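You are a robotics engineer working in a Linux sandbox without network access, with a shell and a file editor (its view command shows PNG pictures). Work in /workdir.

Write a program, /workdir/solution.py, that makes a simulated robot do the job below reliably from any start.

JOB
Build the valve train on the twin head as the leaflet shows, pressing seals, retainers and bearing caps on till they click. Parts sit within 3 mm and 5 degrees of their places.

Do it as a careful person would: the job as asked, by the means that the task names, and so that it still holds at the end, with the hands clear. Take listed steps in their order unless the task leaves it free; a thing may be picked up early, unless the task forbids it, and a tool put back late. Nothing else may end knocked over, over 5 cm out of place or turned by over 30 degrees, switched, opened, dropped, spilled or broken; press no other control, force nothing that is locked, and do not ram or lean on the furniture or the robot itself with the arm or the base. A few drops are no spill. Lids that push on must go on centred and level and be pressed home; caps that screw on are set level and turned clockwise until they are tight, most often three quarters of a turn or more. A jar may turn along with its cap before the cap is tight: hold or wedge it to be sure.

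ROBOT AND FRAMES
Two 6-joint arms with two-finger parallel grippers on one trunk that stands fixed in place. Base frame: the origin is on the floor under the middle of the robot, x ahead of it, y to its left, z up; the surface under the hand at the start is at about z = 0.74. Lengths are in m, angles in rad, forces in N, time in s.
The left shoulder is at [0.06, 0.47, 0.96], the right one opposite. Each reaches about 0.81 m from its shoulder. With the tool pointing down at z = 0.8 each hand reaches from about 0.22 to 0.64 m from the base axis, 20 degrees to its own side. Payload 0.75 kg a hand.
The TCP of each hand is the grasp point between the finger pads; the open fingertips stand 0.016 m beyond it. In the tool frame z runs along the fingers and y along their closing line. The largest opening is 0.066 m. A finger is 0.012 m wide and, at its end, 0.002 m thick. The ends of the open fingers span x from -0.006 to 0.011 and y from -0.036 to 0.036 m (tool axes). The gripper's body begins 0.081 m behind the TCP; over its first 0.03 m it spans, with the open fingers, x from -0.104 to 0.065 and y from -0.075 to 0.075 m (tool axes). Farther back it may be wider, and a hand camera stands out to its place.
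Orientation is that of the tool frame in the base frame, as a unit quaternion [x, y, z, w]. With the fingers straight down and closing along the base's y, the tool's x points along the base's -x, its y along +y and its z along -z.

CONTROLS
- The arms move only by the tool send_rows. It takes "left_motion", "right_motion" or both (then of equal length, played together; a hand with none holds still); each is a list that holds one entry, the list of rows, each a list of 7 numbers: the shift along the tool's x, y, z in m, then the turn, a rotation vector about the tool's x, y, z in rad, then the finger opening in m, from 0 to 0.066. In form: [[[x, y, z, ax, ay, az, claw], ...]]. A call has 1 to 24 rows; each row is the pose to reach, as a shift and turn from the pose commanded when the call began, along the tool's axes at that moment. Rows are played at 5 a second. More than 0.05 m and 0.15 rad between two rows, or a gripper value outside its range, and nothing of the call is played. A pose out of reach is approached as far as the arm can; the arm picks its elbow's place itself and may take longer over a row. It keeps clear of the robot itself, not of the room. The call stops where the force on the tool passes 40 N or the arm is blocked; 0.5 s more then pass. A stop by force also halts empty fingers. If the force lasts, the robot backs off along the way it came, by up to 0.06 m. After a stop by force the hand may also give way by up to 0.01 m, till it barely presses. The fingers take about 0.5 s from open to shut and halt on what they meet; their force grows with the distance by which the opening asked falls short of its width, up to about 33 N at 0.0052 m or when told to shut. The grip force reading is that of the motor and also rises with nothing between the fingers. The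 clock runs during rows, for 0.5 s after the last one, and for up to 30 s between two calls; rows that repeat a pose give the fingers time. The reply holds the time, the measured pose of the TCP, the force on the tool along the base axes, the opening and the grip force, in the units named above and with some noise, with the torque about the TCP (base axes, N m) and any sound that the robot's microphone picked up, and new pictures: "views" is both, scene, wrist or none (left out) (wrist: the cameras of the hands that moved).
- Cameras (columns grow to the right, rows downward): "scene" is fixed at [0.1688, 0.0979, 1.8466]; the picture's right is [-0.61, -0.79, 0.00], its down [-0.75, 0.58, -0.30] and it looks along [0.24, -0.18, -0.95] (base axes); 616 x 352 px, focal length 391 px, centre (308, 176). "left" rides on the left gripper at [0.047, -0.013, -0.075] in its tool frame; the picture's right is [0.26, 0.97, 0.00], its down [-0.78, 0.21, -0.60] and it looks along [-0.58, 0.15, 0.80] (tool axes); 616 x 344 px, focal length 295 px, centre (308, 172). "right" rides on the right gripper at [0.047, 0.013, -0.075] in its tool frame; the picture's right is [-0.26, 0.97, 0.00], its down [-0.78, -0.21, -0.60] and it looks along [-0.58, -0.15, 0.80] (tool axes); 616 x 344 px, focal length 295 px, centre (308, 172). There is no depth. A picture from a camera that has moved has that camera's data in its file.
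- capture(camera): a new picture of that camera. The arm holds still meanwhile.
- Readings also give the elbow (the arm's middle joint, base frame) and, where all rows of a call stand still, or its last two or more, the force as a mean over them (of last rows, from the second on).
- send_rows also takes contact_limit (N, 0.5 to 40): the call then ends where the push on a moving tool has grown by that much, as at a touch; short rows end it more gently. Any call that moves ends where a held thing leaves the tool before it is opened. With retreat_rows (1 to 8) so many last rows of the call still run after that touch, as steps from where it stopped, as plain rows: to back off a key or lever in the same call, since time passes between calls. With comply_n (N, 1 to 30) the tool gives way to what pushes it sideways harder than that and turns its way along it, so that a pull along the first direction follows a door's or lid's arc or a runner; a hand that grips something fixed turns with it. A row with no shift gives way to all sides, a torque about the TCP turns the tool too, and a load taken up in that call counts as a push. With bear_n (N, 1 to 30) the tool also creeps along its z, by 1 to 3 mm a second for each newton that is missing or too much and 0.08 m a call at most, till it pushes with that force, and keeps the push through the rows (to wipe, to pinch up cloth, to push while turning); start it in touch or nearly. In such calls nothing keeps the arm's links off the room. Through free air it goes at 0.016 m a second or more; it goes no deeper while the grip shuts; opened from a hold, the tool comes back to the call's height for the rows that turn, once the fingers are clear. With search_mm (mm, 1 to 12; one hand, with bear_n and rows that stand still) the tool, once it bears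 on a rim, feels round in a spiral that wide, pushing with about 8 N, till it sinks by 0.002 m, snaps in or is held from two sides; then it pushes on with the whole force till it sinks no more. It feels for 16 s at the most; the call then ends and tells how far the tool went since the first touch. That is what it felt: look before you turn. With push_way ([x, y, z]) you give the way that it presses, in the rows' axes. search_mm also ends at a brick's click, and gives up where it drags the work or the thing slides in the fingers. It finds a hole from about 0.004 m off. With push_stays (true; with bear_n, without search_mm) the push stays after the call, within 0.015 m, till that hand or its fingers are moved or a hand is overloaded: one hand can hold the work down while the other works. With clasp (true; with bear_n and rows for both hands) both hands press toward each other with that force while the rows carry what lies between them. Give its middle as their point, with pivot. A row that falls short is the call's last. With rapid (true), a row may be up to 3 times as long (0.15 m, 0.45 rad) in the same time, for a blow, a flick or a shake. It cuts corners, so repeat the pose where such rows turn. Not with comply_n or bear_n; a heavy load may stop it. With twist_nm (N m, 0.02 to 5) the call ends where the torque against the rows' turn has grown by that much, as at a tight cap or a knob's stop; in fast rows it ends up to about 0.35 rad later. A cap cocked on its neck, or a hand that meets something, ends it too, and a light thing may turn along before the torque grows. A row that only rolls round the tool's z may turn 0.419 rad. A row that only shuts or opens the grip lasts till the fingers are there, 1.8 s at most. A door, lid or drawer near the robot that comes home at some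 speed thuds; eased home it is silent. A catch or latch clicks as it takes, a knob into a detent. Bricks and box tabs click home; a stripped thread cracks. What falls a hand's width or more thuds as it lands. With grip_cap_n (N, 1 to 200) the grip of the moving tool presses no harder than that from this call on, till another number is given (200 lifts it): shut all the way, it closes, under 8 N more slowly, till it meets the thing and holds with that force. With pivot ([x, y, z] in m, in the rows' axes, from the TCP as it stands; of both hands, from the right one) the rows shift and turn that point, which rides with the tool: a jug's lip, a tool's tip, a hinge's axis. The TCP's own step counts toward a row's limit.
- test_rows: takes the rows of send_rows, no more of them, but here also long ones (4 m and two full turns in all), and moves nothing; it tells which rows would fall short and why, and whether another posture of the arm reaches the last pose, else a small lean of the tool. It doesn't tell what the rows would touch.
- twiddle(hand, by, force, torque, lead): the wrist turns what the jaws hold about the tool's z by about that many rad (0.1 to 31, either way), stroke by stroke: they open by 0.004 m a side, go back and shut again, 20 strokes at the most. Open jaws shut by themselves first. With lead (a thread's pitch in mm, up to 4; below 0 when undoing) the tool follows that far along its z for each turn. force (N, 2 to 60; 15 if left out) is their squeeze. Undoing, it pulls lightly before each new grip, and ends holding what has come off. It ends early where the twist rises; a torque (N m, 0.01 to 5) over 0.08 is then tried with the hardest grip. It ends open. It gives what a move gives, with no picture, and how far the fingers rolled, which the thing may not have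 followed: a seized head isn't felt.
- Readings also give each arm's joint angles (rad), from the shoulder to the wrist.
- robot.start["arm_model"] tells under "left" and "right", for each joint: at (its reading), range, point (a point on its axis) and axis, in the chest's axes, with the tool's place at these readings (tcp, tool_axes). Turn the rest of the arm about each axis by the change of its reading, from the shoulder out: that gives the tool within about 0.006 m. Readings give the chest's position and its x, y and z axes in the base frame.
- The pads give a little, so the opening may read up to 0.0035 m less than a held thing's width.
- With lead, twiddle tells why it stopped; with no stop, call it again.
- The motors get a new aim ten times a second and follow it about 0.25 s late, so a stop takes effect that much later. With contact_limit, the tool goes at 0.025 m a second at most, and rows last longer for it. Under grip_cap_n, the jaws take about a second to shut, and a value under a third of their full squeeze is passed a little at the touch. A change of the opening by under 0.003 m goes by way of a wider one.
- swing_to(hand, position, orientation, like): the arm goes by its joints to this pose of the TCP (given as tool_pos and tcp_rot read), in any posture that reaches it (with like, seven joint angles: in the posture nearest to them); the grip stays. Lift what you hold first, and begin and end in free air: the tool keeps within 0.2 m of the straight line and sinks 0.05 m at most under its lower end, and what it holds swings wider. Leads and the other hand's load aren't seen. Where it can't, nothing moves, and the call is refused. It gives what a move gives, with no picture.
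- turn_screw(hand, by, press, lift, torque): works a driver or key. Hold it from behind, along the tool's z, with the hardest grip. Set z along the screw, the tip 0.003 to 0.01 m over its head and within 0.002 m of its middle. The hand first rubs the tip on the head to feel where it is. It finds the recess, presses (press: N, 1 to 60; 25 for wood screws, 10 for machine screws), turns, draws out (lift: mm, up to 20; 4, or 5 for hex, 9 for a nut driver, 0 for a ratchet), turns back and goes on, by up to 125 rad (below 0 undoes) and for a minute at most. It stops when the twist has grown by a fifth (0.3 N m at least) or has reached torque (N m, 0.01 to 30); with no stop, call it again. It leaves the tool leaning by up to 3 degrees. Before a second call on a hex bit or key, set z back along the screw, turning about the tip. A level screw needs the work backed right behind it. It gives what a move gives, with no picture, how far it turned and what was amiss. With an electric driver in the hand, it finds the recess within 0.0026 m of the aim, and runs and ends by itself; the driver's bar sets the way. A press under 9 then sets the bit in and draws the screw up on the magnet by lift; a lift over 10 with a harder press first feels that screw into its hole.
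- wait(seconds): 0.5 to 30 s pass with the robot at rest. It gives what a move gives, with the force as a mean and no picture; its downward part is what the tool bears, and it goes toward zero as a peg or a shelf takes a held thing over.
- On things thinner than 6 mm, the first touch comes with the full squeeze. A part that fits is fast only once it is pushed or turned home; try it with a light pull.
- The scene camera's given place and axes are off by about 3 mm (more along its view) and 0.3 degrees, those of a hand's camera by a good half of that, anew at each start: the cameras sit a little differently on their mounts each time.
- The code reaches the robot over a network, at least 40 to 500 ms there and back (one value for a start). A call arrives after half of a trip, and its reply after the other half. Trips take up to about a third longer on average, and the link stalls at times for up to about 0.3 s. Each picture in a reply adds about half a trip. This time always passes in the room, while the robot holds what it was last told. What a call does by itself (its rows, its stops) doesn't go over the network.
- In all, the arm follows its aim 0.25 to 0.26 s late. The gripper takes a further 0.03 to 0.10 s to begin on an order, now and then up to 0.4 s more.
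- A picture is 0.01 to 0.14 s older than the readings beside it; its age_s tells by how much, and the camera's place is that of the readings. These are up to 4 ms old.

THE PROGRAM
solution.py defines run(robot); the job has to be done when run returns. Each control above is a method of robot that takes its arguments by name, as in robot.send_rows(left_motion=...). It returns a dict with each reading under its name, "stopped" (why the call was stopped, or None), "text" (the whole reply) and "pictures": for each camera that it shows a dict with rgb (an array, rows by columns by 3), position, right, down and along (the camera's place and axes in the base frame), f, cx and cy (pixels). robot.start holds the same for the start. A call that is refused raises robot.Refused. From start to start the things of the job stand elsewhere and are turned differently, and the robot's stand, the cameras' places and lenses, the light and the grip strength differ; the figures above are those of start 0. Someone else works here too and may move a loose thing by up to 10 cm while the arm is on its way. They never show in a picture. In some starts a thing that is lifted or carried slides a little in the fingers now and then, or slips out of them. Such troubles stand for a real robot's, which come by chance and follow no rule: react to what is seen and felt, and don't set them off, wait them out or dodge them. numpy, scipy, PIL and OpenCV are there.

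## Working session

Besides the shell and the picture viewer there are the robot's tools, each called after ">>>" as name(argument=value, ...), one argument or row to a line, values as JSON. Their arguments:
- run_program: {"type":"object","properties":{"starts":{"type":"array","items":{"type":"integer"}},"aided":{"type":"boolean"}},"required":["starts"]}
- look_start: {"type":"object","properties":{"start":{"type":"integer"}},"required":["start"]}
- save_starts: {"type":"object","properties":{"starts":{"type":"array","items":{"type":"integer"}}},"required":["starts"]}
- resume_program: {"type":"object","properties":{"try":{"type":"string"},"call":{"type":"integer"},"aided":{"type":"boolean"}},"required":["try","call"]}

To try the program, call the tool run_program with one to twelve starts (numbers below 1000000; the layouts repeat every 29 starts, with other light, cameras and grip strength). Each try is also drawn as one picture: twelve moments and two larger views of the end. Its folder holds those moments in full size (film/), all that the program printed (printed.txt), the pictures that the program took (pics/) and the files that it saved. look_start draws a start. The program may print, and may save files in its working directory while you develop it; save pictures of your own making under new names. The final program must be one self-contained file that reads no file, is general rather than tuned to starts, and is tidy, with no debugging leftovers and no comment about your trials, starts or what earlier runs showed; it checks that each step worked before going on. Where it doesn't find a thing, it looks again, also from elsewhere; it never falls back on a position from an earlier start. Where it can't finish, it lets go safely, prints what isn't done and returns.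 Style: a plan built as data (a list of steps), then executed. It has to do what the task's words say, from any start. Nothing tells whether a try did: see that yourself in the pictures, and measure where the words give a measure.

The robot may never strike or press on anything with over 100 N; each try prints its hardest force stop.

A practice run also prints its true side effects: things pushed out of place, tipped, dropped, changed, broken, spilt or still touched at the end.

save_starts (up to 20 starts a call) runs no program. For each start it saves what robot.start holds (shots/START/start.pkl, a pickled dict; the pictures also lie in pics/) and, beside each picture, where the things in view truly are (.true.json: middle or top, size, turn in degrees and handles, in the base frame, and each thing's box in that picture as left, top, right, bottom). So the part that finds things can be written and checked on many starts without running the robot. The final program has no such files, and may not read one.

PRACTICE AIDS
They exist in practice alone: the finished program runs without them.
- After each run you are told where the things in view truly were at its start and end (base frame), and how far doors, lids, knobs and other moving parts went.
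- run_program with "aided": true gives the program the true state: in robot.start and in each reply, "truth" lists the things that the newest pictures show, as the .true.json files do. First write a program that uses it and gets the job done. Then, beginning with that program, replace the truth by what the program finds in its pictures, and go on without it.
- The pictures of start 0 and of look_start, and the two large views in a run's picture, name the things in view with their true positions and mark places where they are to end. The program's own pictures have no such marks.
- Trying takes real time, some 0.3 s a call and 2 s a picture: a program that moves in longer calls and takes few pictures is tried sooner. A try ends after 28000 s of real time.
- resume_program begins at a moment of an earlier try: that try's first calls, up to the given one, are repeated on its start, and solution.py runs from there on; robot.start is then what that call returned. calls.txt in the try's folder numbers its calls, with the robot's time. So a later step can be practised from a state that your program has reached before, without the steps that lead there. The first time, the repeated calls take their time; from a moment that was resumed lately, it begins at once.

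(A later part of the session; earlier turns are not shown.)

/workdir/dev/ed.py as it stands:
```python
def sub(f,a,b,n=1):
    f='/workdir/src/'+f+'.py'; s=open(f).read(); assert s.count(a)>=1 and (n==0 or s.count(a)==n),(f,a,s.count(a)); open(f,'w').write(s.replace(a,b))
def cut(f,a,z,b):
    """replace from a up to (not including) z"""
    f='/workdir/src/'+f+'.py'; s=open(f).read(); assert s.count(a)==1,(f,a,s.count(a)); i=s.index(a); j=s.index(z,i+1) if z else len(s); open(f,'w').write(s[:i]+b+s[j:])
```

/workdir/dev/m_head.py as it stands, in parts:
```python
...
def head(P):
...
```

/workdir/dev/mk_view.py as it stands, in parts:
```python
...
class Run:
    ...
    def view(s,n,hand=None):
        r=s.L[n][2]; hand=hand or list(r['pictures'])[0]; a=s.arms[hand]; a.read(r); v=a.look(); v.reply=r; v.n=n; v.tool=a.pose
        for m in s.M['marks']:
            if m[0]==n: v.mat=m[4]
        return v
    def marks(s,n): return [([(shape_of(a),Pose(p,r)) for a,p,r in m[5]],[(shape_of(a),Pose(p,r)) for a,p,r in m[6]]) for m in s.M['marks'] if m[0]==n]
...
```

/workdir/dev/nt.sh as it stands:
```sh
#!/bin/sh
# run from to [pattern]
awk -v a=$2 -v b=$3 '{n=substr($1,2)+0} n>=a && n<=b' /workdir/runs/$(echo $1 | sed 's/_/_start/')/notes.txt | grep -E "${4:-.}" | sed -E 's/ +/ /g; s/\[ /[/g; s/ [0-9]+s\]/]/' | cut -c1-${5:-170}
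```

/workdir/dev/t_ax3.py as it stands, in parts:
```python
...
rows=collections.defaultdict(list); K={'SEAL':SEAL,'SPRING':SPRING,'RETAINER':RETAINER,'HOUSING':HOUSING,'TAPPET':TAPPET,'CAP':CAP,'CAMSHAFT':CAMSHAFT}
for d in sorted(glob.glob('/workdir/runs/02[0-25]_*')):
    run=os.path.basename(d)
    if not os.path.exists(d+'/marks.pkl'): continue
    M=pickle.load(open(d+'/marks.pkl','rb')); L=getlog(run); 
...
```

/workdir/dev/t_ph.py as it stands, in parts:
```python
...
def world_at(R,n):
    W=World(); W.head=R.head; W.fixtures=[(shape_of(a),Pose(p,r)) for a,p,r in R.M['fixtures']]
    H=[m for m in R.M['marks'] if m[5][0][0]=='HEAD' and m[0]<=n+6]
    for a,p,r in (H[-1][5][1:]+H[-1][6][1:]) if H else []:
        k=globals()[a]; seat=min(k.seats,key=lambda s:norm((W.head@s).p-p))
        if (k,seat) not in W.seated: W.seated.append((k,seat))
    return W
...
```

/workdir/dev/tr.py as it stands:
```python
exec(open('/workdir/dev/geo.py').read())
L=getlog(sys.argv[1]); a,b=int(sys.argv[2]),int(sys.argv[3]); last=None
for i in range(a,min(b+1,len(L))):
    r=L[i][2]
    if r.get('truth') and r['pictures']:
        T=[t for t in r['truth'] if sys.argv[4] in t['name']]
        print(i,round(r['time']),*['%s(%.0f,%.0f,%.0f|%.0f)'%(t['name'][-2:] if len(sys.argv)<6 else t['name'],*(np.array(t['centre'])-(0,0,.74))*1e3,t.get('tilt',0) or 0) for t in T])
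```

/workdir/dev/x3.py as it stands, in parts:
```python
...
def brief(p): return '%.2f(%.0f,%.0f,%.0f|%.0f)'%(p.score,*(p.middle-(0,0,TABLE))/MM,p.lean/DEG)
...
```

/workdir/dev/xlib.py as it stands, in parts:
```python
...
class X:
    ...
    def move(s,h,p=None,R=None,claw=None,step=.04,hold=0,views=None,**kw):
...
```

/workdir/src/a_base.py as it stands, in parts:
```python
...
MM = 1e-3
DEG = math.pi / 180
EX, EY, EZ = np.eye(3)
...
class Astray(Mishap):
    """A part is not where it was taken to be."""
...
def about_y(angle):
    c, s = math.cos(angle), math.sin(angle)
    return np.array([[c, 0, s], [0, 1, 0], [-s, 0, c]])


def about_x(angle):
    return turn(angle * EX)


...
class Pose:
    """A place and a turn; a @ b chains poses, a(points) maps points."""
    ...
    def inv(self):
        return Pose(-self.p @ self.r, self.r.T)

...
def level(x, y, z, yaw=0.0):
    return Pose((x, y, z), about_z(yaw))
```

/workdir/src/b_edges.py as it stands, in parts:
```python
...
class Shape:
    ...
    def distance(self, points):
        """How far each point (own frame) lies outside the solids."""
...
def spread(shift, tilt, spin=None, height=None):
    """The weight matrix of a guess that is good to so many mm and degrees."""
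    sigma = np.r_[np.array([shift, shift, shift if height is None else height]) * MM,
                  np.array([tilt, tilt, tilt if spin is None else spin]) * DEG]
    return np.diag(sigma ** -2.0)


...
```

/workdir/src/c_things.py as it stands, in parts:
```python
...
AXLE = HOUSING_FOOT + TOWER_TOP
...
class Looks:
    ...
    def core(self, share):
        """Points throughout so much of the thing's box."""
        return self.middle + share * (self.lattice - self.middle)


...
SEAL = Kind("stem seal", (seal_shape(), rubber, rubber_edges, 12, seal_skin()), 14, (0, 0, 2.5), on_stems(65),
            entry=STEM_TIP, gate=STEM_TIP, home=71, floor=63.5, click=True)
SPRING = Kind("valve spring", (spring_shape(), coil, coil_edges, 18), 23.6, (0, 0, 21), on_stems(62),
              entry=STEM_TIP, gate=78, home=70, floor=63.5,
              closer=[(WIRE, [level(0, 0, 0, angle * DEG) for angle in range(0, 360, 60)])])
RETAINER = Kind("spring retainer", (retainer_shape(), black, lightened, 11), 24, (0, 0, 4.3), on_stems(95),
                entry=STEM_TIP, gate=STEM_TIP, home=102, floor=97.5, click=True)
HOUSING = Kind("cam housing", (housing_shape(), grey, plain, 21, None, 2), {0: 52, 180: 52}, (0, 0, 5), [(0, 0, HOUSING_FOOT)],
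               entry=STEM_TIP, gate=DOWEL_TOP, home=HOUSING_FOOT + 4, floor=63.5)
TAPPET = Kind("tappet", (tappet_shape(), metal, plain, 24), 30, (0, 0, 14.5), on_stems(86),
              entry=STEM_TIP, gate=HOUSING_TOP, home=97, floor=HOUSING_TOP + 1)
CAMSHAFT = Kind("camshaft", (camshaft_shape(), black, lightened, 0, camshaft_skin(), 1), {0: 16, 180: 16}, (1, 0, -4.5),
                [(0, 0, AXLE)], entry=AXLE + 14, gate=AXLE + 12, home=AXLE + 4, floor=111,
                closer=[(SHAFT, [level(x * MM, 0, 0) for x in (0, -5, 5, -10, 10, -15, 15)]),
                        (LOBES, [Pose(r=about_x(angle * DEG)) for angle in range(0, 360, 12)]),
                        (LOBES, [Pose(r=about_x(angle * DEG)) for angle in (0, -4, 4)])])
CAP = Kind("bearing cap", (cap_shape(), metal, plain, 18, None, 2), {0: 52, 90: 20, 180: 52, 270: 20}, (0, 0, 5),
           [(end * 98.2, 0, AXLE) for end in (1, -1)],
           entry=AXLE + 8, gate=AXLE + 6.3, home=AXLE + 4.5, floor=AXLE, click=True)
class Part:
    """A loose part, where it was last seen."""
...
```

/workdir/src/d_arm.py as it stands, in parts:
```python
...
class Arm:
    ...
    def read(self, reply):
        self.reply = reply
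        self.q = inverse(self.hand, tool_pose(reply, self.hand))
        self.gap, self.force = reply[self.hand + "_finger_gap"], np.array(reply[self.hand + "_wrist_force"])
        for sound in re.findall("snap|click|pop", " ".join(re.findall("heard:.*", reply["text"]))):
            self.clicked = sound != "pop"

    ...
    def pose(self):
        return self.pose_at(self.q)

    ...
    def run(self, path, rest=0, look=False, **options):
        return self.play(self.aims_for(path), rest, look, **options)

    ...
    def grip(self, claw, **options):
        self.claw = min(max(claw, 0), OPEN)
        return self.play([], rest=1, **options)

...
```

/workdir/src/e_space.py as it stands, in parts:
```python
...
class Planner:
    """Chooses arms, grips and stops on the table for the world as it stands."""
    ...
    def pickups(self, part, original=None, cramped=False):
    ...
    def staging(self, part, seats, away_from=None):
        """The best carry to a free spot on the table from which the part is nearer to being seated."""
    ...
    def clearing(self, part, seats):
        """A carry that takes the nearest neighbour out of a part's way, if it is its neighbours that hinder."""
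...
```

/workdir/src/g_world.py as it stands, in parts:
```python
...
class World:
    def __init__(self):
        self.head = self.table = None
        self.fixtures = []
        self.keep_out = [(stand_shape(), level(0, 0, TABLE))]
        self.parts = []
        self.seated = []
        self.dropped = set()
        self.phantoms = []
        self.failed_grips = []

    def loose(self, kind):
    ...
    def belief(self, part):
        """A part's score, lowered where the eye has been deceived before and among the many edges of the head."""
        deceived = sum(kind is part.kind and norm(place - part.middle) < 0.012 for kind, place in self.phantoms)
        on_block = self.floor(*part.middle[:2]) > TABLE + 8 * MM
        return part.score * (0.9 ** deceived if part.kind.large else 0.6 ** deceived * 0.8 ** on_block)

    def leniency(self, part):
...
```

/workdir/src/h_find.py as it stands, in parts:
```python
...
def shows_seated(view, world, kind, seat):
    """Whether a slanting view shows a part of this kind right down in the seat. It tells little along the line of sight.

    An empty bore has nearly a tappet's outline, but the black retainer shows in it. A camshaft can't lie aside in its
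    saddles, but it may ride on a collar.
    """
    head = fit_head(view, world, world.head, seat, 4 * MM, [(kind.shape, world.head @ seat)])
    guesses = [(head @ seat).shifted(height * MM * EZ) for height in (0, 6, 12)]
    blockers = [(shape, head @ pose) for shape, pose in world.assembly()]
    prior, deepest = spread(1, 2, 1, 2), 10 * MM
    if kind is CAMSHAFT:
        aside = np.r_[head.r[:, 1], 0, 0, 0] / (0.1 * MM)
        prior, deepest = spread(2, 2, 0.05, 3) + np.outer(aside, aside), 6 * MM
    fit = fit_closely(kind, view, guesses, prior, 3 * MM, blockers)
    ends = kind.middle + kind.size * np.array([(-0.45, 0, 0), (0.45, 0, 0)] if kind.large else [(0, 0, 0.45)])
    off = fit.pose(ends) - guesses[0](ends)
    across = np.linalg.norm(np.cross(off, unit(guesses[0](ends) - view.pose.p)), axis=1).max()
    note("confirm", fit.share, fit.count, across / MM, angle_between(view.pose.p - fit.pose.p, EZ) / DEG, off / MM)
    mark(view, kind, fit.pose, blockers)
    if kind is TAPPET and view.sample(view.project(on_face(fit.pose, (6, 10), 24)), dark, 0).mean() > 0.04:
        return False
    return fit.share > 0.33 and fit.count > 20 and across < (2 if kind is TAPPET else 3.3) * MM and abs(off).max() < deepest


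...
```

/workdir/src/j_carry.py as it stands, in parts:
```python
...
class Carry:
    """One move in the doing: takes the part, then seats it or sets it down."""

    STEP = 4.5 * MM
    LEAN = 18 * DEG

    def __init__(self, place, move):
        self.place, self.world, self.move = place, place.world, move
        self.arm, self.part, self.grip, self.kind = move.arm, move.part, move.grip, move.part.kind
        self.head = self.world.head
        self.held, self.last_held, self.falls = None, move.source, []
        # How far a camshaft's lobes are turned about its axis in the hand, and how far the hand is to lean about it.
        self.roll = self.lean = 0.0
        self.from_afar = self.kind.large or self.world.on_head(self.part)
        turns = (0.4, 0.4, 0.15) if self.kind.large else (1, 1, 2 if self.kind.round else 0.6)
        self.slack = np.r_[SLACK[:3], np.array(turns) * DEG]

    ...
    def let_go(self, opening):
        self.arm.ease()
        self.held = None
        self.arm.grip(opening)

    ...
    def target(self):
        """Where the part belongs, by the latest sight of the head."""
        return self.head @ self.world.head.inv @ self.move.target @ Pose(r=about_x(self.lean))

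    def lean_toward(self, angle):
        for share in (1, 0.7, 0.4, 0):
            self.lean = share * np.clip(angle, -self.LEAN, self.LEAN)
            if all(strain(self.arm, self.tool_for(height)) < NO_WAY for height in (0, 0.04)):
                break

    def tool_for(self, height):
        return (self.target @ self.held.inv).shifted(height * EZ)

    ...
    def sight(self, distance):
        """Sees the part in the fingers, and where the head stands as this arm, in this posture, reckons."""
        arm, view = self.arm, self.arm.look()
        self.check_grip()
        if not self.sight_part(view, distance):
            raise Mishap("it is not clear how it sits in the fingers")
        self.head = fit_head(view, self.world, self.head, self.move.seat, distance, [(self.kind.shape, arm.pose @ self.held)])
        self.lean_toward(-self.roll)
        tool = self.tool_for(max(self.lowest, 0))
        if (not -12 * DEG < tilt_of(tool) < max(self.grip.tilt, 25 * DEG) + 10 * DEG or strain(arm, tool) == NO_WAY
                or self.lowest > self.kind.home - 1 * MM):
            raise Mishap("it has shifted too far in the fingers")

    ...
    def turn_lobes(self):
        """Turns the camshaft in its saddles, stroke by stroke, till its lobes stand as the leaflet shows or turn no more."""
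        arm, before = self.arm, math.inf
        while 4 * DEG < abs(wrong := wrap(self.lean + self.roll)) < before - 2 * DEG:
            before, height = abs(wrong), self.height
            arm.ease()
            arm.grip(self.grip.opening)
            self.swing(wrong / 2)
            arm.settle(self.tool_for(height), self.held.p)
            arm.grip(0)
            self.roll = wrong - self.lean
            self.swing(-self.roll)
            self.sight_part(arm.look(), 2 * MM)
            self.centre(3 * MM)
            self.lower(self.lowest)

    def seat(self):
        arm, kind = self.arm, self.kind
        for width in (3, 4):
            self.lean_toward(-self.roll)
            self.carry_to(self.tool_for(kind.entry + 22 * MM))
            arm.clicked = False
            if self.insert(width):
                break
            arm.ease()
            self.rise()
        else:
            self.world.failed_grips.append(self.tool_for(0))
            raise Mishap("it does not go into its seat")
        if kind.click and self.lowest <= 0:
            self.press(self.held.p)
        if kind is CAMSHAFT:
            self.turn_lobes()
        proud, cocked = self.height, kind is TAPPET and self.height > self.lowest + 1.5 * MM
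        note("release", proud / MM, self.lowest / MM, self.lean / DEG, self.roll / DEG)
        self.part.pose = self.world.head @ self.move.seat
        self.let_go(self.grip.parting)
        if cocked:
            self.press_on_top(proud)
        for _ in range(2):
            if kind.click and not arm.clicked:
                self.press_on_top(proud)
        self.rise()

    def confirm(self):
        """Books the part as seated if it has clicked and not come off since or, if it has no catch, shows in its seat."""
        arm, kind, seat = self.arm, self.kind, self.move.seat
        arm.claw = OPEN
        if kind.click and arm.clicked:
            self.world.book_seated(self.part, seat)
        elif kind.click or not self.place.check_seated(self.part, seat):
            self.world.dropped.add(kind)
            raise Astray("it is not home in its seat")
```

```bash
cd /workdir; export OMP_NUM_THREADS=1; sh dev/nt.sh 025_221 549 796 "spot|stock tap|ASTR|DROP|==|shut" 150;  python dev/tr.py 025_start221 549 600 tappet | awk 'NF>2' | head -8; cat dev/zz.py
```

```text
[549] DROP 18 23 [449.5 137.4 204.8]
[554] ASTRAY it has slipped out of the fingers
[555] spot 0.78(539,289,12|0) -> 0.00(543,290,12|0)
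[556] spot 0.78(539,289,12|0) -> 0.00(543,290,12|0)
[558] spot 0.78(539,289,12|0) -> 0.20(399,254,18|0)
[559] spot 0.78(446,138,114|0) -> 0.54(425,85,115|179)
[561] spot 0.78(446,138,114|0) -> 0.49(535,16,15|89)
[563] spot 0.49(535,16,15|89) -> 0.38(533,17,14|92)
[576] stock tappet 0.61(425,134,113|179) 0.46(423,96,114|0) 0.41(423,50,114|0) 0.35(426,118,98|8)
[580] == bearing cap right cost 2.24 tilt 13.0 0.64(549,-18,9|0) to [29.5 0. 74. ]
[581] spot 0.64(549,-18,9|0) -> 0.80(549,-17,8|2)
[586] shut 0.0 [-0.5 -0.1 0.2]
[589] ASTRAY the fingers did not close on it
[591] spot 0.80(549,-16,9|1) -> 0.59(574,20,8|0)
[593] spot 0.80(549,-16,9|1) -> 0.53(574,20,8|0)
[593] == tappet right cost 25.73 tilt -135.0 0.61(425,134,113|179) to [46. -39.3 75.6]
[595] spot 0.61(425,134,113|179) -> 0.62(423,2,113|1)
[597] spot 0.61(425,134,113|179) -> 0.62(423,2,113|1)
[599] spot 0.61(425,134,113|179) -> 0.63(422,2,113|1)
[599] == tappet left cost 1.85 tilt 13.0 0.63(422,2,113|1) to [-63. 0. 86.]
[600] spot 0.63(422,2,113|1) -> 0.74(430,-5,114|0)
[601] spot 0.63(422,2,113|1) -> 0.57(430,71,114|0)
[603] spot 0.63(422,2,113|1) -> 0.48(413,31,116|1)
[603] == tappet left cost 1.59 tilt 4.0 0.46(423,96,114|0) to [-63. 0. 86.]
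[605] spot 0.46(423,96,114|0) -> 0.73(423,82,115|0)
[607] spot 0.46(423,96,114|0) -> 0.53(427,-6,114|180)
[609] spot 0.46(423,96,114|0) -> 0.50(438,151,139|93)
[609] == tappet left cost 1.8 tilt 4.0 0.48(413,31,116|1) to [-63. 0. 86.]
[610] spot 0.48(413,31,116|1) -> 0.75(428,75,114|1)
[611] spot 0.48(413,31,116|1) -> 0.48(428,75,123|4)
[612] spot 0.48(413,31,116|1) -> 0.51(428,75,114|1)
[612] == tappet left cost 1.77 tilt 4.0 0.51(428,75,114|1) to [-63. 0. 86.]
[614] spot 0.51(428,75,114|1) -> 0.69(427,79,114|180)
[616] spot 0.51(428,75,114|1) -> 0.61(426,78,114|1)
[617] spot 0.51(428,75,114|1) -> 0.61(426,78,114|1)
[622] shut 0.0 [-1.8 -1.5 1.2]
[625] ASTRAY the fingers did not close on it
[626] spot 0.61(425,82,109|2) -> 0.62(424,0,113|1)
[628] spot 0.61(425,82,109|2) -> 0.45(429,31,114|0)
[630] spot 0.61(425,82,109|2) -> 0.45(429,31,114|0)
[630] == tappet left cost 2.59 tilt 13.0 0.45(429,31,114|0) to [-63. 0. 86.]
[631] spot 0.45(429,31,114|0) -> 0.73(431,73,121|9)
[632] spot 0.45(429,31,114|0) -> 0.45(382,-97,20|71)
[632] == tappet left cost 2.57 tilt 13.0 0.41(421,53,114|0) to [-63. 0. 86.]
[633] spot 0.41(421,53,114|0) -> 0.72(426,40,115|0)
[635] spot 0.41(421,53,114|0) -> 0.56(428,-9,115|180)
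[636] spot 0.41(421,53,114|0) -> 0.54(424,-8,116|27)
[636] == tappet left cost 3.74 tilt 4.0 0.54(424,-8,116|27) to [-63. 0. 86.]
[637] spot 0.54(424,-8,116|27) -> 0.60(417,0,116|1)
[639] spot 0.54(424,-8,116|27) -> 0.34(428,-9,105|41)
[641] spot 0.54(424,-8,116|27) -> 0.71(421,41,115|0)
[641] == tappet left cost 2.54 tilt 13.0 0.71(421,41,115|0) to [-63. 0. 86.]
[642] spot 0.71(421,41,115|0) -> 0.71(428,38,114|180)
[643] spot 0.71(421,41,115|0) -> 0.44(520,-72,14|88)
[643] == tappet right cost 3.88 tilt -31.15 0.45(382,-97,20|71) to [28. -9. 73.9]
[645] spot 0.45(382,-97,20|71) -> 0.02(380,-99,23|62)
[645] ASTRAY it is not where it was seen
[646] spot 0.45(382,-97,20|71) -> 0.37(380,-146,47|85)
[647] spot 0.45(382,-97,20|71) -> 0.72(426,-22,114|2)
[647] == tappet left cost 3.32 tilt 20.0 0.72(426,-22,114|2) to [-63. 0. 86.]
[648] spot 0.72(426,-22,114|2) -> 0.71(427,-14,114|0)
[649] spot 0.72(426,-22,114|2) -> 0.51(532,16,14|88)
[649] == camshaft right cost 2.42 tilt 4.0 0.49(535,-187,19|3) to [28. 2.1 76. ]
[650] spot 0.49(535,-187,19|3) -> 0.67(540,-185,20|3)
[655] shut 15.4 [-0.7 -1.2 0.2]
[663] == tappet right cost 22.06 tilt -99.5 0.44(520,-72,14|88) to [46. -28.8 75.5]
[664] spot 0.44(520,-72,14|88) -> 0.00(514,-75,14|87)
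[664] ASTRAY it is not where it was seen
[665] spot 0.44(520,-72,14|88) -> 0.28(409,-148,48|98)
[666] spot 0.44(520,-72,14|88) -> 0.28(409,-148,48|98)
[668] spot 0.44(520,-72,14|88) -> 0.21(405,-147,46|85)
[668] == tappet left cost 10.23 tilt 65.51 0.50(438,151,139|93) to [58. 43.1 74.4]
[670] spot 0.50(438,151,139|93) -> 0.48(425,124,113|180)
[672] spot 0.50(438,151,139|93) -> 0.48(428,37,115|180)
[674] spot 0.50(438,151,139|93) -> 0.48(428,37,115|180)
[674] == tappet left cost 22.95 tilt 140.0 0.48(428,37,115|180) to [57.5 33.4 75.6]
[675] spot 0.48(428,37,115|180) -> 0.82(428,37,115|180)
[676] spot 0.48(428,37,115|180) -> 0.44(428,37,115|180)
[677] spot 0.48(428,37,115|180) -> 0.45(428,37,115|180)
[687] ASTRAY the fingers met something on their way down
[689] spot 0.45(428,33,106|179) -> 0.72(428,36,109|180)
[690] spot 0.45(428,33,106|179) -> 0.47(428,36,109|180)
[691] spot 0.45(428,33,106|179) -> 0.66(429,30,108|179)
[693] spot 0.51(532,16,14|88) -> 0.42(533,16,14|88)
[695] spot 0.51(532,16,14|88) -> 0.41(535,15,14|87)
[696] spot 0.66(429,30,108|179) -> 0.72(429,37,114|180)
[697] spot 0.66(429,30,108|179) -> 0.46(390,-101,16|81)
[698] spot 0.35(424,121,98|8) -> 0.49(421,8,120|6)
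[700] spot 0.35(424,121,98|8) -> 0.34(427,115,96|11)
[702] spot 0.35(424,121,98|8) -> 0.44(413,155,140|90)
[702] == tappet right cost 3.23 tilt 38.68 0.46(390,-101,16|81) to [28. 18. 73.9]
[704] spot 0.46(390,-101,16|81) -> 0.00(393,-102,16|82)
[704] ASTRAY it is not where it was seen
[705] spot 0.46(390,-101,16|81) -> 0.30(513,-9,12|0)
[706] spot 0.46(390,-101,16|81) -> 0.60(427,-23,114|1)
[708] spot 0.46(390,-101,16|81) -> 0.62(427,-23,114|1)
[708] == tappet left cost 2.59 tilt 20.0 0.62(427,-23,114|1) to [-63. 0. 86.]
[710] spot 0.62(427,-23,114|1) -> 0.73(428,-14,114|0)
[711] spot 0.62(427,-23,114|1) -> 0.56(417,67,110|4)
[712] spot 0.62(427,-23,114|1) -> 0.72(427,-9,114|0)
[719] shut 0.0 [-2. 0.7 0.7]
[722] ASTRAY the fingers did not close on it
[723] spot 0.72(425,-3,111|3) -> 0.64(417,39,116|1)
[725] spot 0.72(425,-3,111|3) -> 0.38(495,-121,13|13)
[727] spot 0.72(425,-3,111|3) -> 0.68(417,39,116|1)
[727] == tappet left cost 1.44 tilt 4.0 0.68(417,39,116|1) to [-63. 0. 86.]
[728] spot 0.68(417,39,116|1) -> 0.73(427,37,114|180)
[729] spot 0.68(417,39,116|1) -> 0.45(428,76,123|5)
[730] spot 0.68(417,39,116|1) -> 0.37(413,-8,115|1)
[730] == tappet left cost 3.37 tilt -42.87 0.44(413,155,140|90) to [28. 18. 74.]
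[732] spot 0.44(413,155,140|90) -> 0.50(421,123,114|180)
[734] spot 0.44(413,155,140|90) -> 0.32(410,152,137|94)
[736] spot 0.44(413,155,140|90) -> 0.34(413,152,140|90)
[749] stock tappet 0.60(427,47,113|1) 0.41(428,128,112|179) 0.50(428,91,115|1) 0.42(427,8,113|1)
[749] == tappet left cost 1.84 tilt 13.0 0.60(427,47,113|1) to [-63. 0. 86.]
[750] spot 0.60(427,47,113|1) -> 0.70(428,38,114|180)
[751] spot 0.60(427,47,113|1) -> 0.55(414,-8,115|1)
[752] spot 0.60(427,47,113|1) -> 0.53(429,71,114|0)
[752] == tappet left cost 2.33 tilt 13.0 0.53(429,71,114|0) to [-63. 0. 86.]
[754] spot 0.53(429,71,114|0) -> 0.48(438,151,141|94)
[756] spot 0.53(429,71,114|0) -> 0.45(429,31,114|0)
[757] spot 0.53(429,71,114|0) -> 0.43(429,31,114|0)
[757] == tappet left cost 1.82 tilt 4.0 0.50(428,91,115|1) to [-63. 0. 86.]
[758] spot 0.50(428,91,115|1) -> 0.47(436,149,131|91)
[760] spot 0.50(428,91,115|1) -> 0.50(427,33,114|180)
[762] spot 0.50(428,91,115|1) -> 0.60(428,32,114|1)
[762] == tappet left cost 1.67 tilt 4.0 0.60(428,32,114|1) to [-63. 0. 86.]
[763] spot 0.60(428,32,114|1) -> 0.74(428,35,113|1)
[764] spot 0.60(428,32,114|1) -> 0.42(517,-95,15|89)
[764] == tappet left cost 1.99 tilt 13.0 0.42(427,8,113|1) to [-63. 0. 86.]
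[765] spot 0.42(427,8,113|1) -> 0.72(431,32,122|7)
[766] spot 0.42(427,8,113|1) -> 0.72(431,71,115|0)
[768] spot 0.42(427,8,113|1) -> 0.53(417,97,110|175)
[768] == tappet right cost 22.1 tilt 93.45 0.42(517,-95,15|89) to [41.8 -45. 75.5]
[769] spot 0.42(517,-95,15|89) -> 0.00(517,-95,15|89)
[769] ASTRAY it is not where it was seen
[770] spot 0.42(517,-95,15|89) -> 0.20(465,-22,78|88)
[772] spot 0.42(517,-95,15|89) -> 0.56(437,-14,113|6)
[773] spot 0.42(517,-95,15|89) -> 0.56(437,-14,113|6)
[773] == tappet left cost 2.94 tilt 20.0 0.56(437,-14,113|6) to [-63. 0. 86.]
[774] spot 0.56(437,-14,113|6) -> 0.67(429,25,115|1)
[775] spot 0.56(437,-14,113|6) -> 0.33(412,26,116|2)
[777] spot 0.56(437,-14,113|6) -> 0.28(397,93,77|96)
[777] == tappet right cost 23.7 tilt -128.0 0.53(417,97,110|175) to [43.5 -43.9 75.5]
[778] spot 0.53(417,97,110|175) -> 0.57(435,151,127|87)
[780] spot 0.53(417,97,110|175) -> 0.45(428,32,113|0)
[782] spot 0.53(417,97,110|175) -> 0.47(428,32,113|0)
[782] == tappet left cost 1.58 tilt 4.0 0.47(428,32,113|0) to [-63. 0. 86.]
[783] spot 0.47(428,32,113|0) -> 0.74(428,35,113|1)
[784] spot 0.47(428,32,113|0) -> 0.44(517,-94,15|89)
[784] == tappet right cost 26.12 tilt 93.07 0.44(517,-94,15|89) to [41.8 -45. 75.5]
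[786] spot 0.44(517,-94,15|89) -> 0.00(517,-94,15|89)
[786] ASTRAY it is not where it was seen
[787] spot 0.44(517,-94,15|89) -> 0.18(458,-47,77|99)
[789] spot 0.44(517,-94,15|89) -> 0.29(440,-48,140|96)
[790] spot 0.44(517,-94,15|89) -> 0.29(440,-48,140|96)
[790] == tappet right cost 23.91 tilt -135.0 0.41(428,128,112|179) to [43.5 -43.9 75.6]
[792] spot 0.41(428,128,112|179) -> 0.44(424,122,112|179)
[794] spot 0.41(428,128,112|179) -> 0.65(424,3,113|1)
[795] spot 0.41(428,128,112|179) -> 0.63(423,2,113|1)
[795] == camshaft left cost 0.51 tilt 4.0 0.42(284,14,19|2) to [0. 0. 123.7]
[796] spot 0.42(284,14,19|2) -> 0.65(282,16,19|2)
555 1094 et(425,71,98|0) et(425,29,99|0) et(425,-13,99|1) et(535,13,15|90)
556 1101 et(425,71,98|0) et(425,29,99|0) et(425,-13,99|1) et(535,13,15|90)
558 1110 et(425,71,98|0) et(425,29,99|0) et(425,-13,99|1) et(535,13,15|90)
559 1114 et(425,71,98|0) et(425,29,99|0) et(425,-13,99|1) et(535,13,15|90)
561 1122 et(425,71,98|0) et(425,29,99|0) et(425,-13,99|1) et(535,13,15|90)
563 1132 et(425,71,98|0) et(425,29,99|0) et(425,-13,99|1) et(535,13,15|90)
565 1139 et(425,71,98|0) et(425,29,99|0) et(425,-13,99|1) et(535,13,15|90)
566 1142 et(425,71,98|0) et(425,29,99|0) et(425,-13,99|1) et(535,13,15|90)
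import sys,cv2,numpy as np
# run cols name:x,y (in the turned picture) ...
run,cols=sys.argv[1].replace('_','_start'),int(sys.argv[2]); ims=[]
for a in sys.argv[3:]:
    n,c=a.split(':'); x,y=map(int,c.split(','))
    im=cv2.imread(f"/workdir/runs/{run}/pics/{int(n[:-1]):03d}_{dict(l='left',r='right',s='scene')[n[-1]]}.png")[:344][::-1,::-1]
    x,y=np.clip(x,75,541),np.clip(y,55,289); im=(255*(im[y-55:y+55,x-75:x+75]/255)**.8).astype(np.uint8)
    im=cv2.resize(im,None,fx=3,fy=3,interpolation=cv2.INTER_CUBIC); cv2.putText(im,n,(3,13),0,.45,(0,255,255),1); ims.append(im)
while len(ims)%cols: ims.append(ims[0]*0)
cv2.imwrite('/workdir/v/a.png',np.vstack([np.hstack(ims[i:i+cols]) for i in range(0,len(ims),cols)]))
```

```bash
cd /workdir; export OMP_NUM_THREADS=1; python dev/tr.py 025_start217 112 135 seal | awk 'NF>2' | cut -d' ' -f3- | tr ' ' '\n' | sort | uniq -c; python dev/tr.py 025_start217 136 700 seal | cut -d' ' -f3- | tr ' ' '\n' | sort | uniq -c | sort -rn | head; cat dev/t_seek.py; grep -E "^\[1[34] .*(stock|table)" runs/025_start221/notes.txt; python dev/tr.py 025_start221 559 563 "" x | head -3; sed -n 1,148p src/b_edges.py
```

```text
      9 al(425,-63,72|0)
     22 al(425,21,72|0)
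     22 al(425,63,72|0)
    109 al(425,63,72|0)
    109 al(425,21,72|0)
     55 al(425,-63,72|0)
exec(open('/workdir/dev/t_ph.py').read().split("def features")[0])
def show(run,k,groups,c,reach=.03,drop=True):
    R=Run(run)
    for ns in groups:
        V=[R.view(n) for n in ns]; W=world_at(R,ns[0]); W.dropped={k} if drop else set()
        F=find(k,V,W,1,np.array(c)+np.outer((-1,1),(1,1))*reach); s=''
        if F:
            best={}
            for way in postures(k,W,F[0].middle,F[0].pose.yaw):
                p=identify(k,V,W,[way]); key=round(Part(k,way[0]).lean/DEG); best[key]=max(best.get(key,0),round(float(p.score),2))
            s=best
        print(run[4:],ns,[brief(p) for p in F],s)
if 't_seek' in sys.argv[0]:
    show('018_start44',RETAINER,[(347,),(361,),(377,),(378,),(394,),(405,)],(.645,-.015),.05)
    show('018_start44',RETAINER,[(291,)],(.66,.169)); show('018_start44',RETAINER,[(309,)],(.503,.169))
    show('018_start39',TAPPET,[(514,),(517,),(554,),(636,),(798,),(799,)],(.332,-.133),.05)
    show('018_start39',TAPPET,[(812,)],(.6,-.442),.05); show('018_start39',TAPPET,[(826,)],(.34,0),.05)
    show('018_start32',TAPPET,[(404,),(405,),(406,)],(.705,.213),.05); show('018_start36',TAPPET,[(441,)],(.246,.141),.05)
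[14 34s] table [[ 200. -600.] [ 695.  595.]]
[14 34s] stock cam housing 0.83(298,-264,24|1)
[14 34s] stock camshaft 0.50(537,-187,19|3)
[14 34s] stock valve spring 0.77(316,98,17|1) 0.75(601,134,17|1) 0.74(332,20,17|1) 0.64(474,499,11|89)
[14 34s] stock stem seal 0.91(370,239,12|0) 0.87(265,360,12|0) 0.85(283,474,12|0) 0.37(246,327,7|90)
[14 34s] stock spring retainer 0.83(300,251,11|0) 0.74(302,548,6|0) 0.69(606,304,5|0) 0.66(281,428,11|0)
[14 34s] stock bearing cap 0.60(629,-317,9|1) 0.60(549,-19,9|1)
[14 34s] stock tappet 0.89(230,278,12|1) 0.86(699,302,11|0) 0.83(528,288,17|0) 0.83(431,547,11|1)
559 1114 blue valve spring(425,113,80|180) bucket tappet(425,71,98|0) blue valve spring(425,29,80|0) bucket tappet(425,29,99|0) blue valve spring(425,-13,80|0) bucket tappet(425,-13,99|1) blue valve spring(425,71,80|0) bucket tappet(535,13,15|90) cam housing(425,50,108|1) camshaft(541,-187,16|11) stem seal(425,-13,72|0) spring retainer(425,29,101|0) stem seal(425,29,72|0) spring retainer(425,71,101|0) stem seal(425,113,72|0) spring retainer(434,13,74|90)
561 1122 blue valve spring(425,113,80|180) bucket tappet(425,71,98|0) blue valve spring(425,29,80|0) bucket tappet(425,29,99|0) blue valve spring(425,-13,80|0) bucket tappet(425,-13,99|1) blue valve spring(425,71,80|0) bucket tappet(535,13,15|90) cam housing(425,50,108|1) camshaft(541,-187,16|11) stem seal(425,-13,72|0) spring retainer(425,29,101|0) stem seal(425,29,72|0) spring retainer(425,71,101|0) stem seal(425,113,72|0) spring retainer(434,13,74|90)
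563 1132 blue valve spring(425,113,80|180) bucket tappet(425,71,98|0) blue valve spring(425,29,80|0) bucket tappet(425,29,99|0) blue valve spring(425,-13,80|0) bucket tappet(425,-13,99|1) blue valve spring(425,71,80|0) bucket tappet(535,13,15|90) cam housing(425,50,108|1) camshaft(541,-187,16|11) stem seal(425,-13,72|0) spring retainer(425,29,101|0) stem seal(425,29,72|0) spring retainer(425,71,101|0) stem seal(425,113,72|0) spring retainer(434,13,74|90)


# ---------------------------------------------------------------- wire models

class Shape:
    """Sample points along a thing's edges, and the solids that hide them. Given in mm."""

    def __init__(self, spacing=2.0):
        self.spacing = spacing
        self.points, self.tangents = np.zeros((0, 3)), np.zeros((0, 3))
        self.boxes, self.rods, self.bores, self.flanks = [], [], [], np.zeros((0, 7))

    def _add(self, points, tangents):
        self.points = np.vstack([self.points, points * MM])
        self.tangents = np.vstack([self.tangents, unit(tangents)])

    def _along(self, a, b):
        n = max(2, int(round(norm(b - a) / self.spacing)))
        return a + np.outer((np.arange(n) + 0.5) / n, b - a)

    def line(self, a, b):
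        a, b = np.array(a, float), np.array(b, float)
        points = self._along(a, b)
        self._add(points, np.tile(b - a, (len(points), 1)))

    def rectangle(self, x0, x1, y0, y1, z):
        corners = [(x0, y0, z), (x1, y0, z), (x1, y1, z), (x0, y1, z)]
        for i in range(4):
            self.line(corners[i - 1], corners[i])

    def ring(self, centre, radius, axes=(EX, EY), arc=(0, 360)):
        n = max(10, int(round(radius * (arc[1] - arc[0]) * DEG / self.spacing * 1.3)))
        a = (arc[0] + (np.arange(n) + 0.5) / n * (arc[1] - arc[0]))[:, None] * DEG
        u, v = axes
        self._add(np.array(centre) + radius * (np.cos(a) * u + np.sin(a) * v), np.cos(a) * v - np.sin(a) * u)

    def box(self, x0, x1, y0, y1, z0, z1, edges=""):
        """A solid block; edges names those that show: t(op), b(ottom), u(pright)."""
        self.boxes.append(np.sort([[x0, y0, z0], [x1, y1, z1]], axis=0) * MM)
        if "t" in edges:
            self.rectangle(x0, x1, y0, y1, z1)
        if "b" in edges:
            self.rectangle(x0, x1, y0, y1, z0)
        if "u" in edges:
            for x in (x0, x1):
                for y in (y0, y1):
                    self.line((x, y, z0), (x, y, z1))

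    def rod(self, a, b, radius, edges="s"):
        """A solid cylinder; edges names those that show: s(ides), its ends a and b."""
        a, b = np.array(a, float), np.array(b, float)
        axis = unit(b - a)
        self.rods.append(np.r_[a * MM, axis, norm(b - a) * MM, radius * MM])
        u = unit(np.cross(EY, axis))
        for name, end in (("a", a), ("b", b)):
            if name in edges:
                self.ring(end, radius, (u, np.cross(axis, u)))
        if "s" in edges:
            self.flanks = np.vstack([self.flanks, *(np.r_[point * MM, axis, radius * MM] for point in self._along(a, b))])

    def bore(self, x, radius, z0, z1):
        """An upright hole that can be seen through."""
        self.bores.append(np.array([x, radius, z0, z1]) * MM)
        self.ring((x, 0, z1), radius)

    def outline(self, eye):
        """Edge points and their directions as seen from eye, in the shape's own frame."""
        across = eye - self.flanks[:, :3]
        across -= self.flanks[:, 3:6] * (across * self.flanks[:, 3:6]).sum(1, keepdims=True)
        seen = np.linalg.norm(across, axis=1) > 1.5 * self.flanks[:, 6]
        across, (spine, axis, radius) = across[seen], np.split(self.flanks[seen], (3, 6), 1)
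        sine = radius / np.linalg.norm(across, axis=1, keepdims=True)
        toward, aside = unit(across) * radius * sine, np.cross(axis, unit(across)) * radius * np.sqrt(1 - sine ** 2)
        return np.vstack([self.points, spine + toward + aside, spine + toward - aside]), np.vstack([self.tangents, axis, axis])

    def front(self, points, eye, grow=0.0):
        """How far along the way from each point to the eye (own frame) the last solid ends; -1 where none is met."""
        way = eye - points
        inverse = 1 / np.where(abs(way) < 1e-9, 1e-9, way)
        spans = [(np.zeros((1, len(points))), np.full((1, len(points)), -1.0))]
        if self.boxes:
            boxes = np.array(self.boxes)
            t0 = (boxes[:, None, 0] - grow - points) * inverse
            t1 = (boxes[:, None, 1] + grow - points) * inverse
            spans.append((np.minimum(t0, t1).max(2), np.maximum(t0, t1).min(2)))
        if self.rods:
            rods = np.array(self.rods)
            axis, length, radius = rods[:, 3:6], rods[:, 6:7], rods[:, 7:8] + grow
            offset = points - rods[:, None, :3]
            h, dh = np.einsum("kni,ki->kn", offset, axis), axis @ way.T
            dh = np.where(abs(dh) < 1e-9, 1e-9, dh)
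            a = (way ** 2).sum(1) - dh ** 2 + 1e-12
            b = np.einsum("kni,ni->kn", offset, way) - h * dh
            root = np.sqrt(np.maximum(b * b - a * ((offset ** 2).sum(2) - h * h - radius ** 2), 0))
            t0, t1 = (-grow - h) / dh, (length + grow - h) / dh
            spans.append((np.maximum((-b - root) / a, np.minimum(t0, t1)), np.minimum((root - b) / a, np.maximum(t0, t1))))
        enter, leave = (np.vstack(ends) for ends in zip(*spans))
        last = np.where(np.maximum(enter, 0) < np.minimum(leave, 1), leave, -1).max(0)
        for x, radius, *mouths in self.bores:
            passes = np.array([points + way * np.clip((z - points[:, 2:]) * inverse[:, 2:], 0, 1) for z in mouths])
            last[(np.hypot(passes[..., 0] - x, passes[..., 1]) < radius - grow).all(0)] = -1
        return last

    def distance(self, points):
        """How far each point (own frame) lies outside the solids."""
        nearest = np.full(len(points), np.inf)
        for low, high in self.boxes:
            nearest = np.minimum(nearest, outside(np.maximum(low - points, points - high)))
        for rod in self.rods:
            offset = points - rod[:3]
            h = offset @ rod[3:6]
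            aside = np.sqrt(np.maximum((offset ** 2).sum(1) - h * h, 0))
            nearest = np.minimum(nearest, outside(np.c_[aside - rod[7], np.maximum(-h, h - rod[6])]))
        return nearest

    @cached_property
    def bounds(self):
        corners = [corner for box in self.boxes for corner in box]
        for rod in self.rods:
            width = rod[7] * np.sqrt(np.maximum(1 - rod[3:6] ** 2, 0))
            corners += [end + side * width for end in (rod[:3], rod[:3] + rod[6] * rod[3:6]) for side in (1, -1)]
        return np.min(corners, 0), np.max(corners, 0)


def outside(excess):
    return np.sqrt((np.maximum(excess, 0) ** 2).sum(1)) + np.minimum(excess.max(1), 0)


def hidden(points, eye, bodies, grow=0.0):
    """Which points lie behind or in one of the bodies (shape, pose)."""
    result = np.zeros(len(points), bool)
    for shape, pose in bodies:
        back = pose.inv
        result |= shape.front(back(points), back(eye), grow) >= 0
    return result


# ---------------------------------------------------------------- pictures

MAT_COLOUR = np.array([100.0, 130.0, 165.0])


def ramp(value, zero, one):
    return np.clip((value - zero) / (one - zero), 0, 1)


def contrast(tone, a, b):
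    return (tone[..., a] - tone[..., b]) / (tone[..., a] + tone[..., b] + 20)
```

```bash
cd /workdir; export OMP_NUM_THREADS=1; sed -n '1,/def features/p' dev/t_ph.py; cat > dev/t_221.py <<'E'
exec(open('/workdir/dev/t_ph.py').read().split("def features")[0])
R=Run('025_start221'); W=world_at(R,561); print([(p.kind.name,brief(p)) for p in W.parts],len(W.seated))
t=[m for m in R.marks(561)][0][0][0][1]; print(t.p,t.r[:,2])
W.table=np.array([[.2,-.6],[.695,.595]]); W.dropped={TAPPET}
W.parts=[p for p in W.parts if p.kind is not TAPPET]
part=Part(TAPPET,t,.49); cap=Part(CAP,R.marks(581)[0][0][0][1]); cam=Part(CAMSHAFT,R.marks(650)[0][0][0][1]); W.parts=[part,cap,cam]
print(cap.pose.yaw/DEG,cam.pose.yaw/DEG)
A=list(R.arms.values()); P=Planner(A,W); seats=[TAPPET.seats[0]]
print('pick',len(P.pickups(part)),len(P.pickups(part,cramped=True)))
print('stage',P.staging(part,seats).cost,'clear',P.clearing(part,seats).cost)
W.parts=[part]; P=Planner(A,W); print([(p.arm.hand,round(p.cost,1),round(p.grip.tilt/DEG)) for p in P.pickups(part)],P.staging(part,seats).cost, [(p.arm.hand,round(p.cost,1),round(p.grip.tilt/DEG)) for p in P.pickups(part,cramped=True)][:8])
E
python dev/t_221.py; python dev/mk_view.py 2 1.2 0 025_221:561,563,414,416
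```

```text
exec(open('/workdir/dev/mk_view.py').read())
from multiprocessing import Pool
def world_at(R,n):
    W=World(); W.head=R.head; W.fixtures=[(shape_of(a),Pose(p,r)) for a,p,r in R.M['fixtures']]
    H=[m for m in R.M['marks'] if m[5][0][0]=='HEAD' and m[0]<=n+6]
    for a,p,r in (H[-1][5][1:]+H[-1][6][1:]) if H else []:
        k=globals()[a]; seat=min(k.seats,key=lambda s:norm((W.head@s).p-p))
        if (k,seat) not in W.seated: W.seated.append((k,seat))
    return W
def features(k,v,pose,W):
[] 15
[0.53 0.01 0.75] [0.6  0.8  0.01]
155.49079993905295 -77.26867611751776
pick 0 0
stage inf clear inf
[] inf []
```

View /workdir/v/a.png

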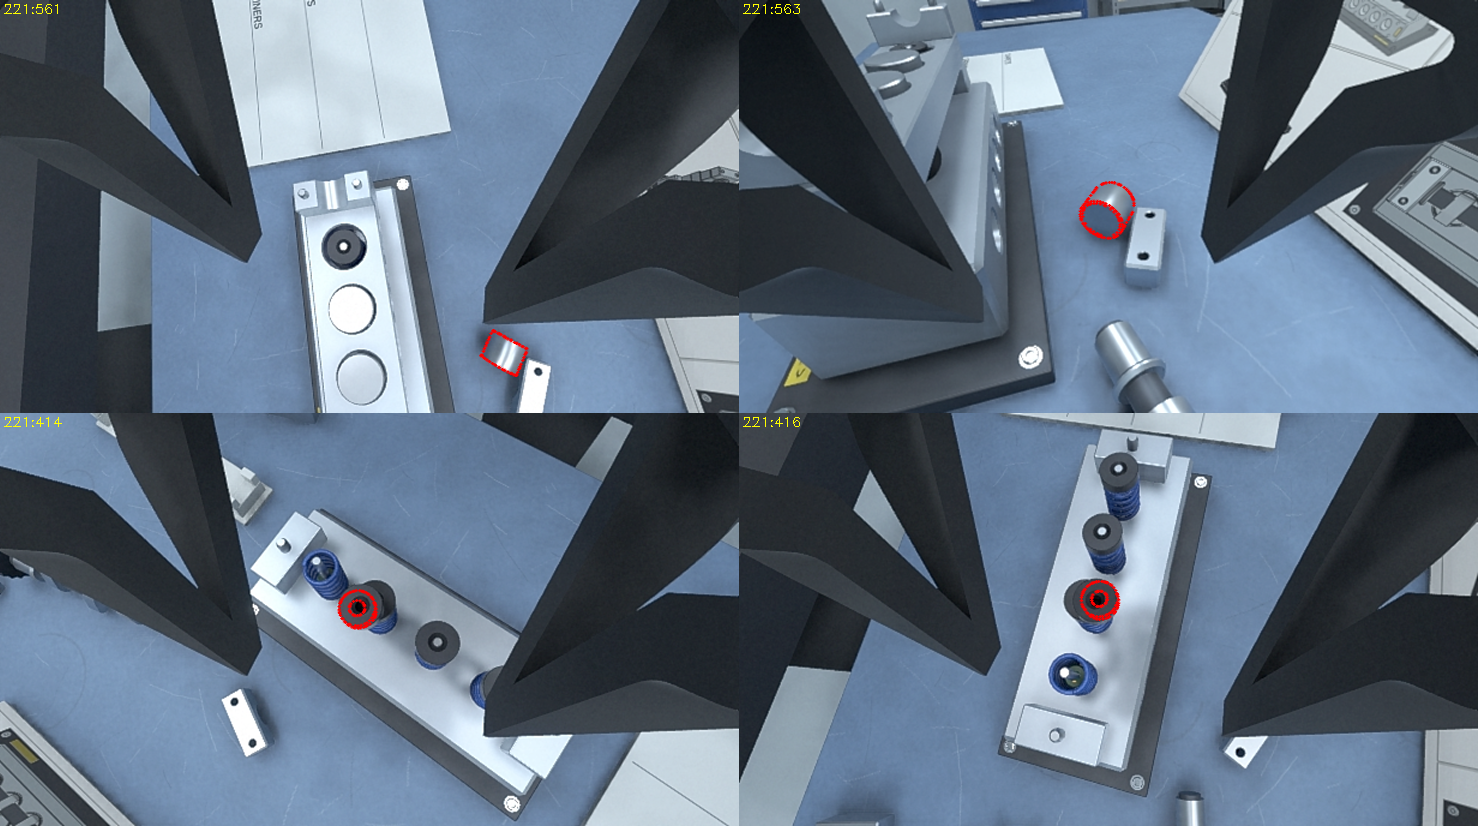

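```bash
cd /workdir; export OMP_NUM_THREADS=1; python - <<'E'
exec(open('/workdir/dev/ed.py').read())
sub('j_carry','    LEAN = 18 * DEG\n','''    LEAN = 30 * DEG
    # How far along its axis a camshaft is aimed: at first, and after it has come down on one collar or the other.
    SLIDES = (0, -2.5 * MM, 2.5 * MM)
''')
sub('j_carry','''        self.from_afar = self''','''        self.slide = self.SLIDES[self.world.misfits.count(CAMSHAFT) % 3] * (self.kind is CAMSHAFT)
        self.from_afar = self''')
sub('j_carry','@ Pose(r=about_x(self.lean))','@ Pose(self.slide * EX, about_x(self.lean))')
sub('j_carry','''        self.lean_toward(-self.roll)
        tool = self.tool_for(max(''','''        if self.kind is CAMSHAFT:
            # Seen end-on from behind the shaft, the head tells only how far it stands to the side.
            off = (self.world.head @ self.move.seat).inv @ self.head @ self.move.seat
            self.head = self.world.head @ level(0, off.p[1], 0, off.yaw)
        self.lean_toward(-self.roll)
        tool = self.tool_for(max(''')
sub('j_carry','before, height = abs(wrong), self.height','before, height = abs(wrong), min(self.height, 1 * MM)')
sub('j_carry','''        self.let_go(self.grip.parting)
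''','''        self.let_go(self.grip.opening if kind is CAMSHAFT else self.grip.parting)
''')
sub('j_carry','''            self.world.dropped.add(kind)
            raise Astray("it is not home''','''            self.world.dropped.add(kind)
            self.world.misfits.append(kind)
            raise Astray("it is not home''')
sub('g_world','''        self.phantoms = []
''','''        self.phantoms = []
        self.misfits = []
''')
sub('g_world','''        return part.score * (0.9 ** deceived if part.kind.large else 0.6 ** deceived * 0.8 ** on_block)
''','''        ends = self.head.inv(part.pose(part.kind.core(np.array([0.7, 0.7, 0.9]))))
        buried = on_block and any(kind.shape.distance(seat.inv(ends)).min() < -4 * MM for kind, seat in self.seated
                                  if kind is part.kind)
        return part.score * (0.9 ** deceived if part.kind.large else 0.6 ** (deceived + buried) * 0.8 ** on_block)
''')
sub('g_world','''"""A part's score, lowered where the eye has been deceived before and among the many edges of the head."""''','''"""A part's score, lowered where the eye has been deceived, among the head's many edges and in a seated twin."""''')
sub('c_things','gate=AXLE + 12, home=AXLE + 4,','gate=AXLE + 12, home=AXLE + 6,')
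sub('h_find','''        prior, deepest = spread(2, 2, 0.05, 3) + np.outer(aside, aside), 6 * MM
''','''        prior, deepest = spread(2, 2, 0.05, 3) + np.outer(aside, aside), 6 * MM
        guesses += [head @ seat @ Pose(np.array([3 * end, 0, 4.5]) * MM, about_y(-2.3 * end * DEG)) for end in (1, -1)]
''')
E
cat > dev/t_conf2.py <<'E'
exec(open('/workdir/dev/t_ph.py').read().split("def features")[0])
import os
def one(run):
    R=Run(run); by={}; out=[]
    for m in R.M['marks']: by.setdefault(m[0],[]).append(m)
    for n,ms in by.items():
        if len(ms)>=2 and ms[-1][5][0][0]=='CAMSHAFT' and ms[-2][5][0][0]=='HEAD':
            W=World(); W.head=R.head; W.seated=[(k,s) for k in (SEAL,SPRING,RETAINER,HOUSING,TAPPET) for s in k.seats]
            got=[]; globals()['note']=lambda *a:got.append(a)
            ok=shows_seated(R.view(n),W,CAMSHAFT,CAMSHAFT.seats[0]); a=got[-1]
            T=[t['centre'][2] for t in R.L[n][2].get('truth') or [] if t['name']=='camshaft']
            out.append('%s %d %s sh %.2f acr %.1f deep %.1f x %.1f'%(run.replace('_start','_'),n,'OK' if ok else 'no',a[1],a[3],abs(a[5]).max(),-a[5][0,1])+(' z %.0f'%(T[0]*1e3) if T else ''))
    return out
runs=[os.path.basename(d) for d in sorted(glob.glob('/workdir/runs/02[0-25]_*')) if os.path.exists(d+'/marks.pkl')]
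with Pool(4) as P: res=[l for o in P.map(one,runs) for l in o]
odd=[l for l in res if not (' OK ' in l and l.endswith('z 863'))]; good=[l.split() for l in res if l not in odd]
print('\n'.join(odd)); print(len(good),'good: share',np.percentile([float(l[4]) for l in good],[0,5,50]),'deep',np.percentile([float(l[8]) for l in good],[50,95,100]),'across',np.percentile([float(l[6]) for l in good],[50,95,100]))
E
time python dev/t_conf2.py
```

```text
021_19 655 no sh 0.65 acr 4.2 deep 5.5 x -0.1 z 865
021_19 657 OK sh 0.51 acr 1.7 deep 5.3 x 0.1 z 865
022_19 534 OK sh 0.63 acr 1.8 deep 2.0 x -0.5 z 864
022_66 452 no sh 0.62 acr 6.2 deep 9.3 x 3.1 z 867
022_66 454 no sh 0.73 acr 8.3 deep 8.6 x 2.1 z 867
022_66 456 no sh 0.72 acr 1.4 deep 10.0 x 2.8 z 867
022_66 461 no sh 0.64 acr 6.3 deep 9.5 x 3.2 z 867
022_66 463 no sh 0.72 acr 8.4 deep 8.0 x 3.2 z 867
022_66 465 no sh 0.69 acr 1.3 deep 10.5 x 3.0 z 867
025_215 665 no sh 0.59 acr 6.0 deep 9.2 x 2.8
025_215 666 no sh 0.64 acr 4.5 deep 12.2 x 3.9
025_215 668 no sh 0.56 acr 8.1 deep 8.1 x 2.7
025_215 673 no sh 0.59 acr 6.0 deep 9.1 x 2.9
025_215 674 no sh 0.63 acr 4.3 deep 12.1 x 3.9
025_215 676 no sh 0.54 acr 8.2 deep 8.3 x 2.6
025_215 697 no sh 0.61 acr 6.0 deep 9.3 x 2.8
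025_215 698 no sh 0.63 acr 4.6 deep 12.5 x 4.0
025_215 700 no sh 0.57 acr 8.3 deep 8.3 x 2.8
025_215 705 no sh 0.60 acr 6.1 deep 9.3 x 3.0
025_215 706 no sh 0.64 acr 4.4 deep 12.1 x 3.9
025_215 708 no sh 0.56 acr 8.2 deep 8.2 x 2.7
025_215 730 no sh 0.61 acr 6.8 deep 9.2 x 4.0
025_215 731 no sh 0.62 acr 5.1 deep 12.1 x 4.9
025_221 814 OK sh 0.63 acr 0.9 deep 1.8 x -0.0 z 865
49 good: share [0.48 0.51 0.58] deep [1.3  2.44 4.  ] across [1.   1.66 1.7 ]
real	1m41.518s
user	2m48.891s
sys	0m8.307s
```

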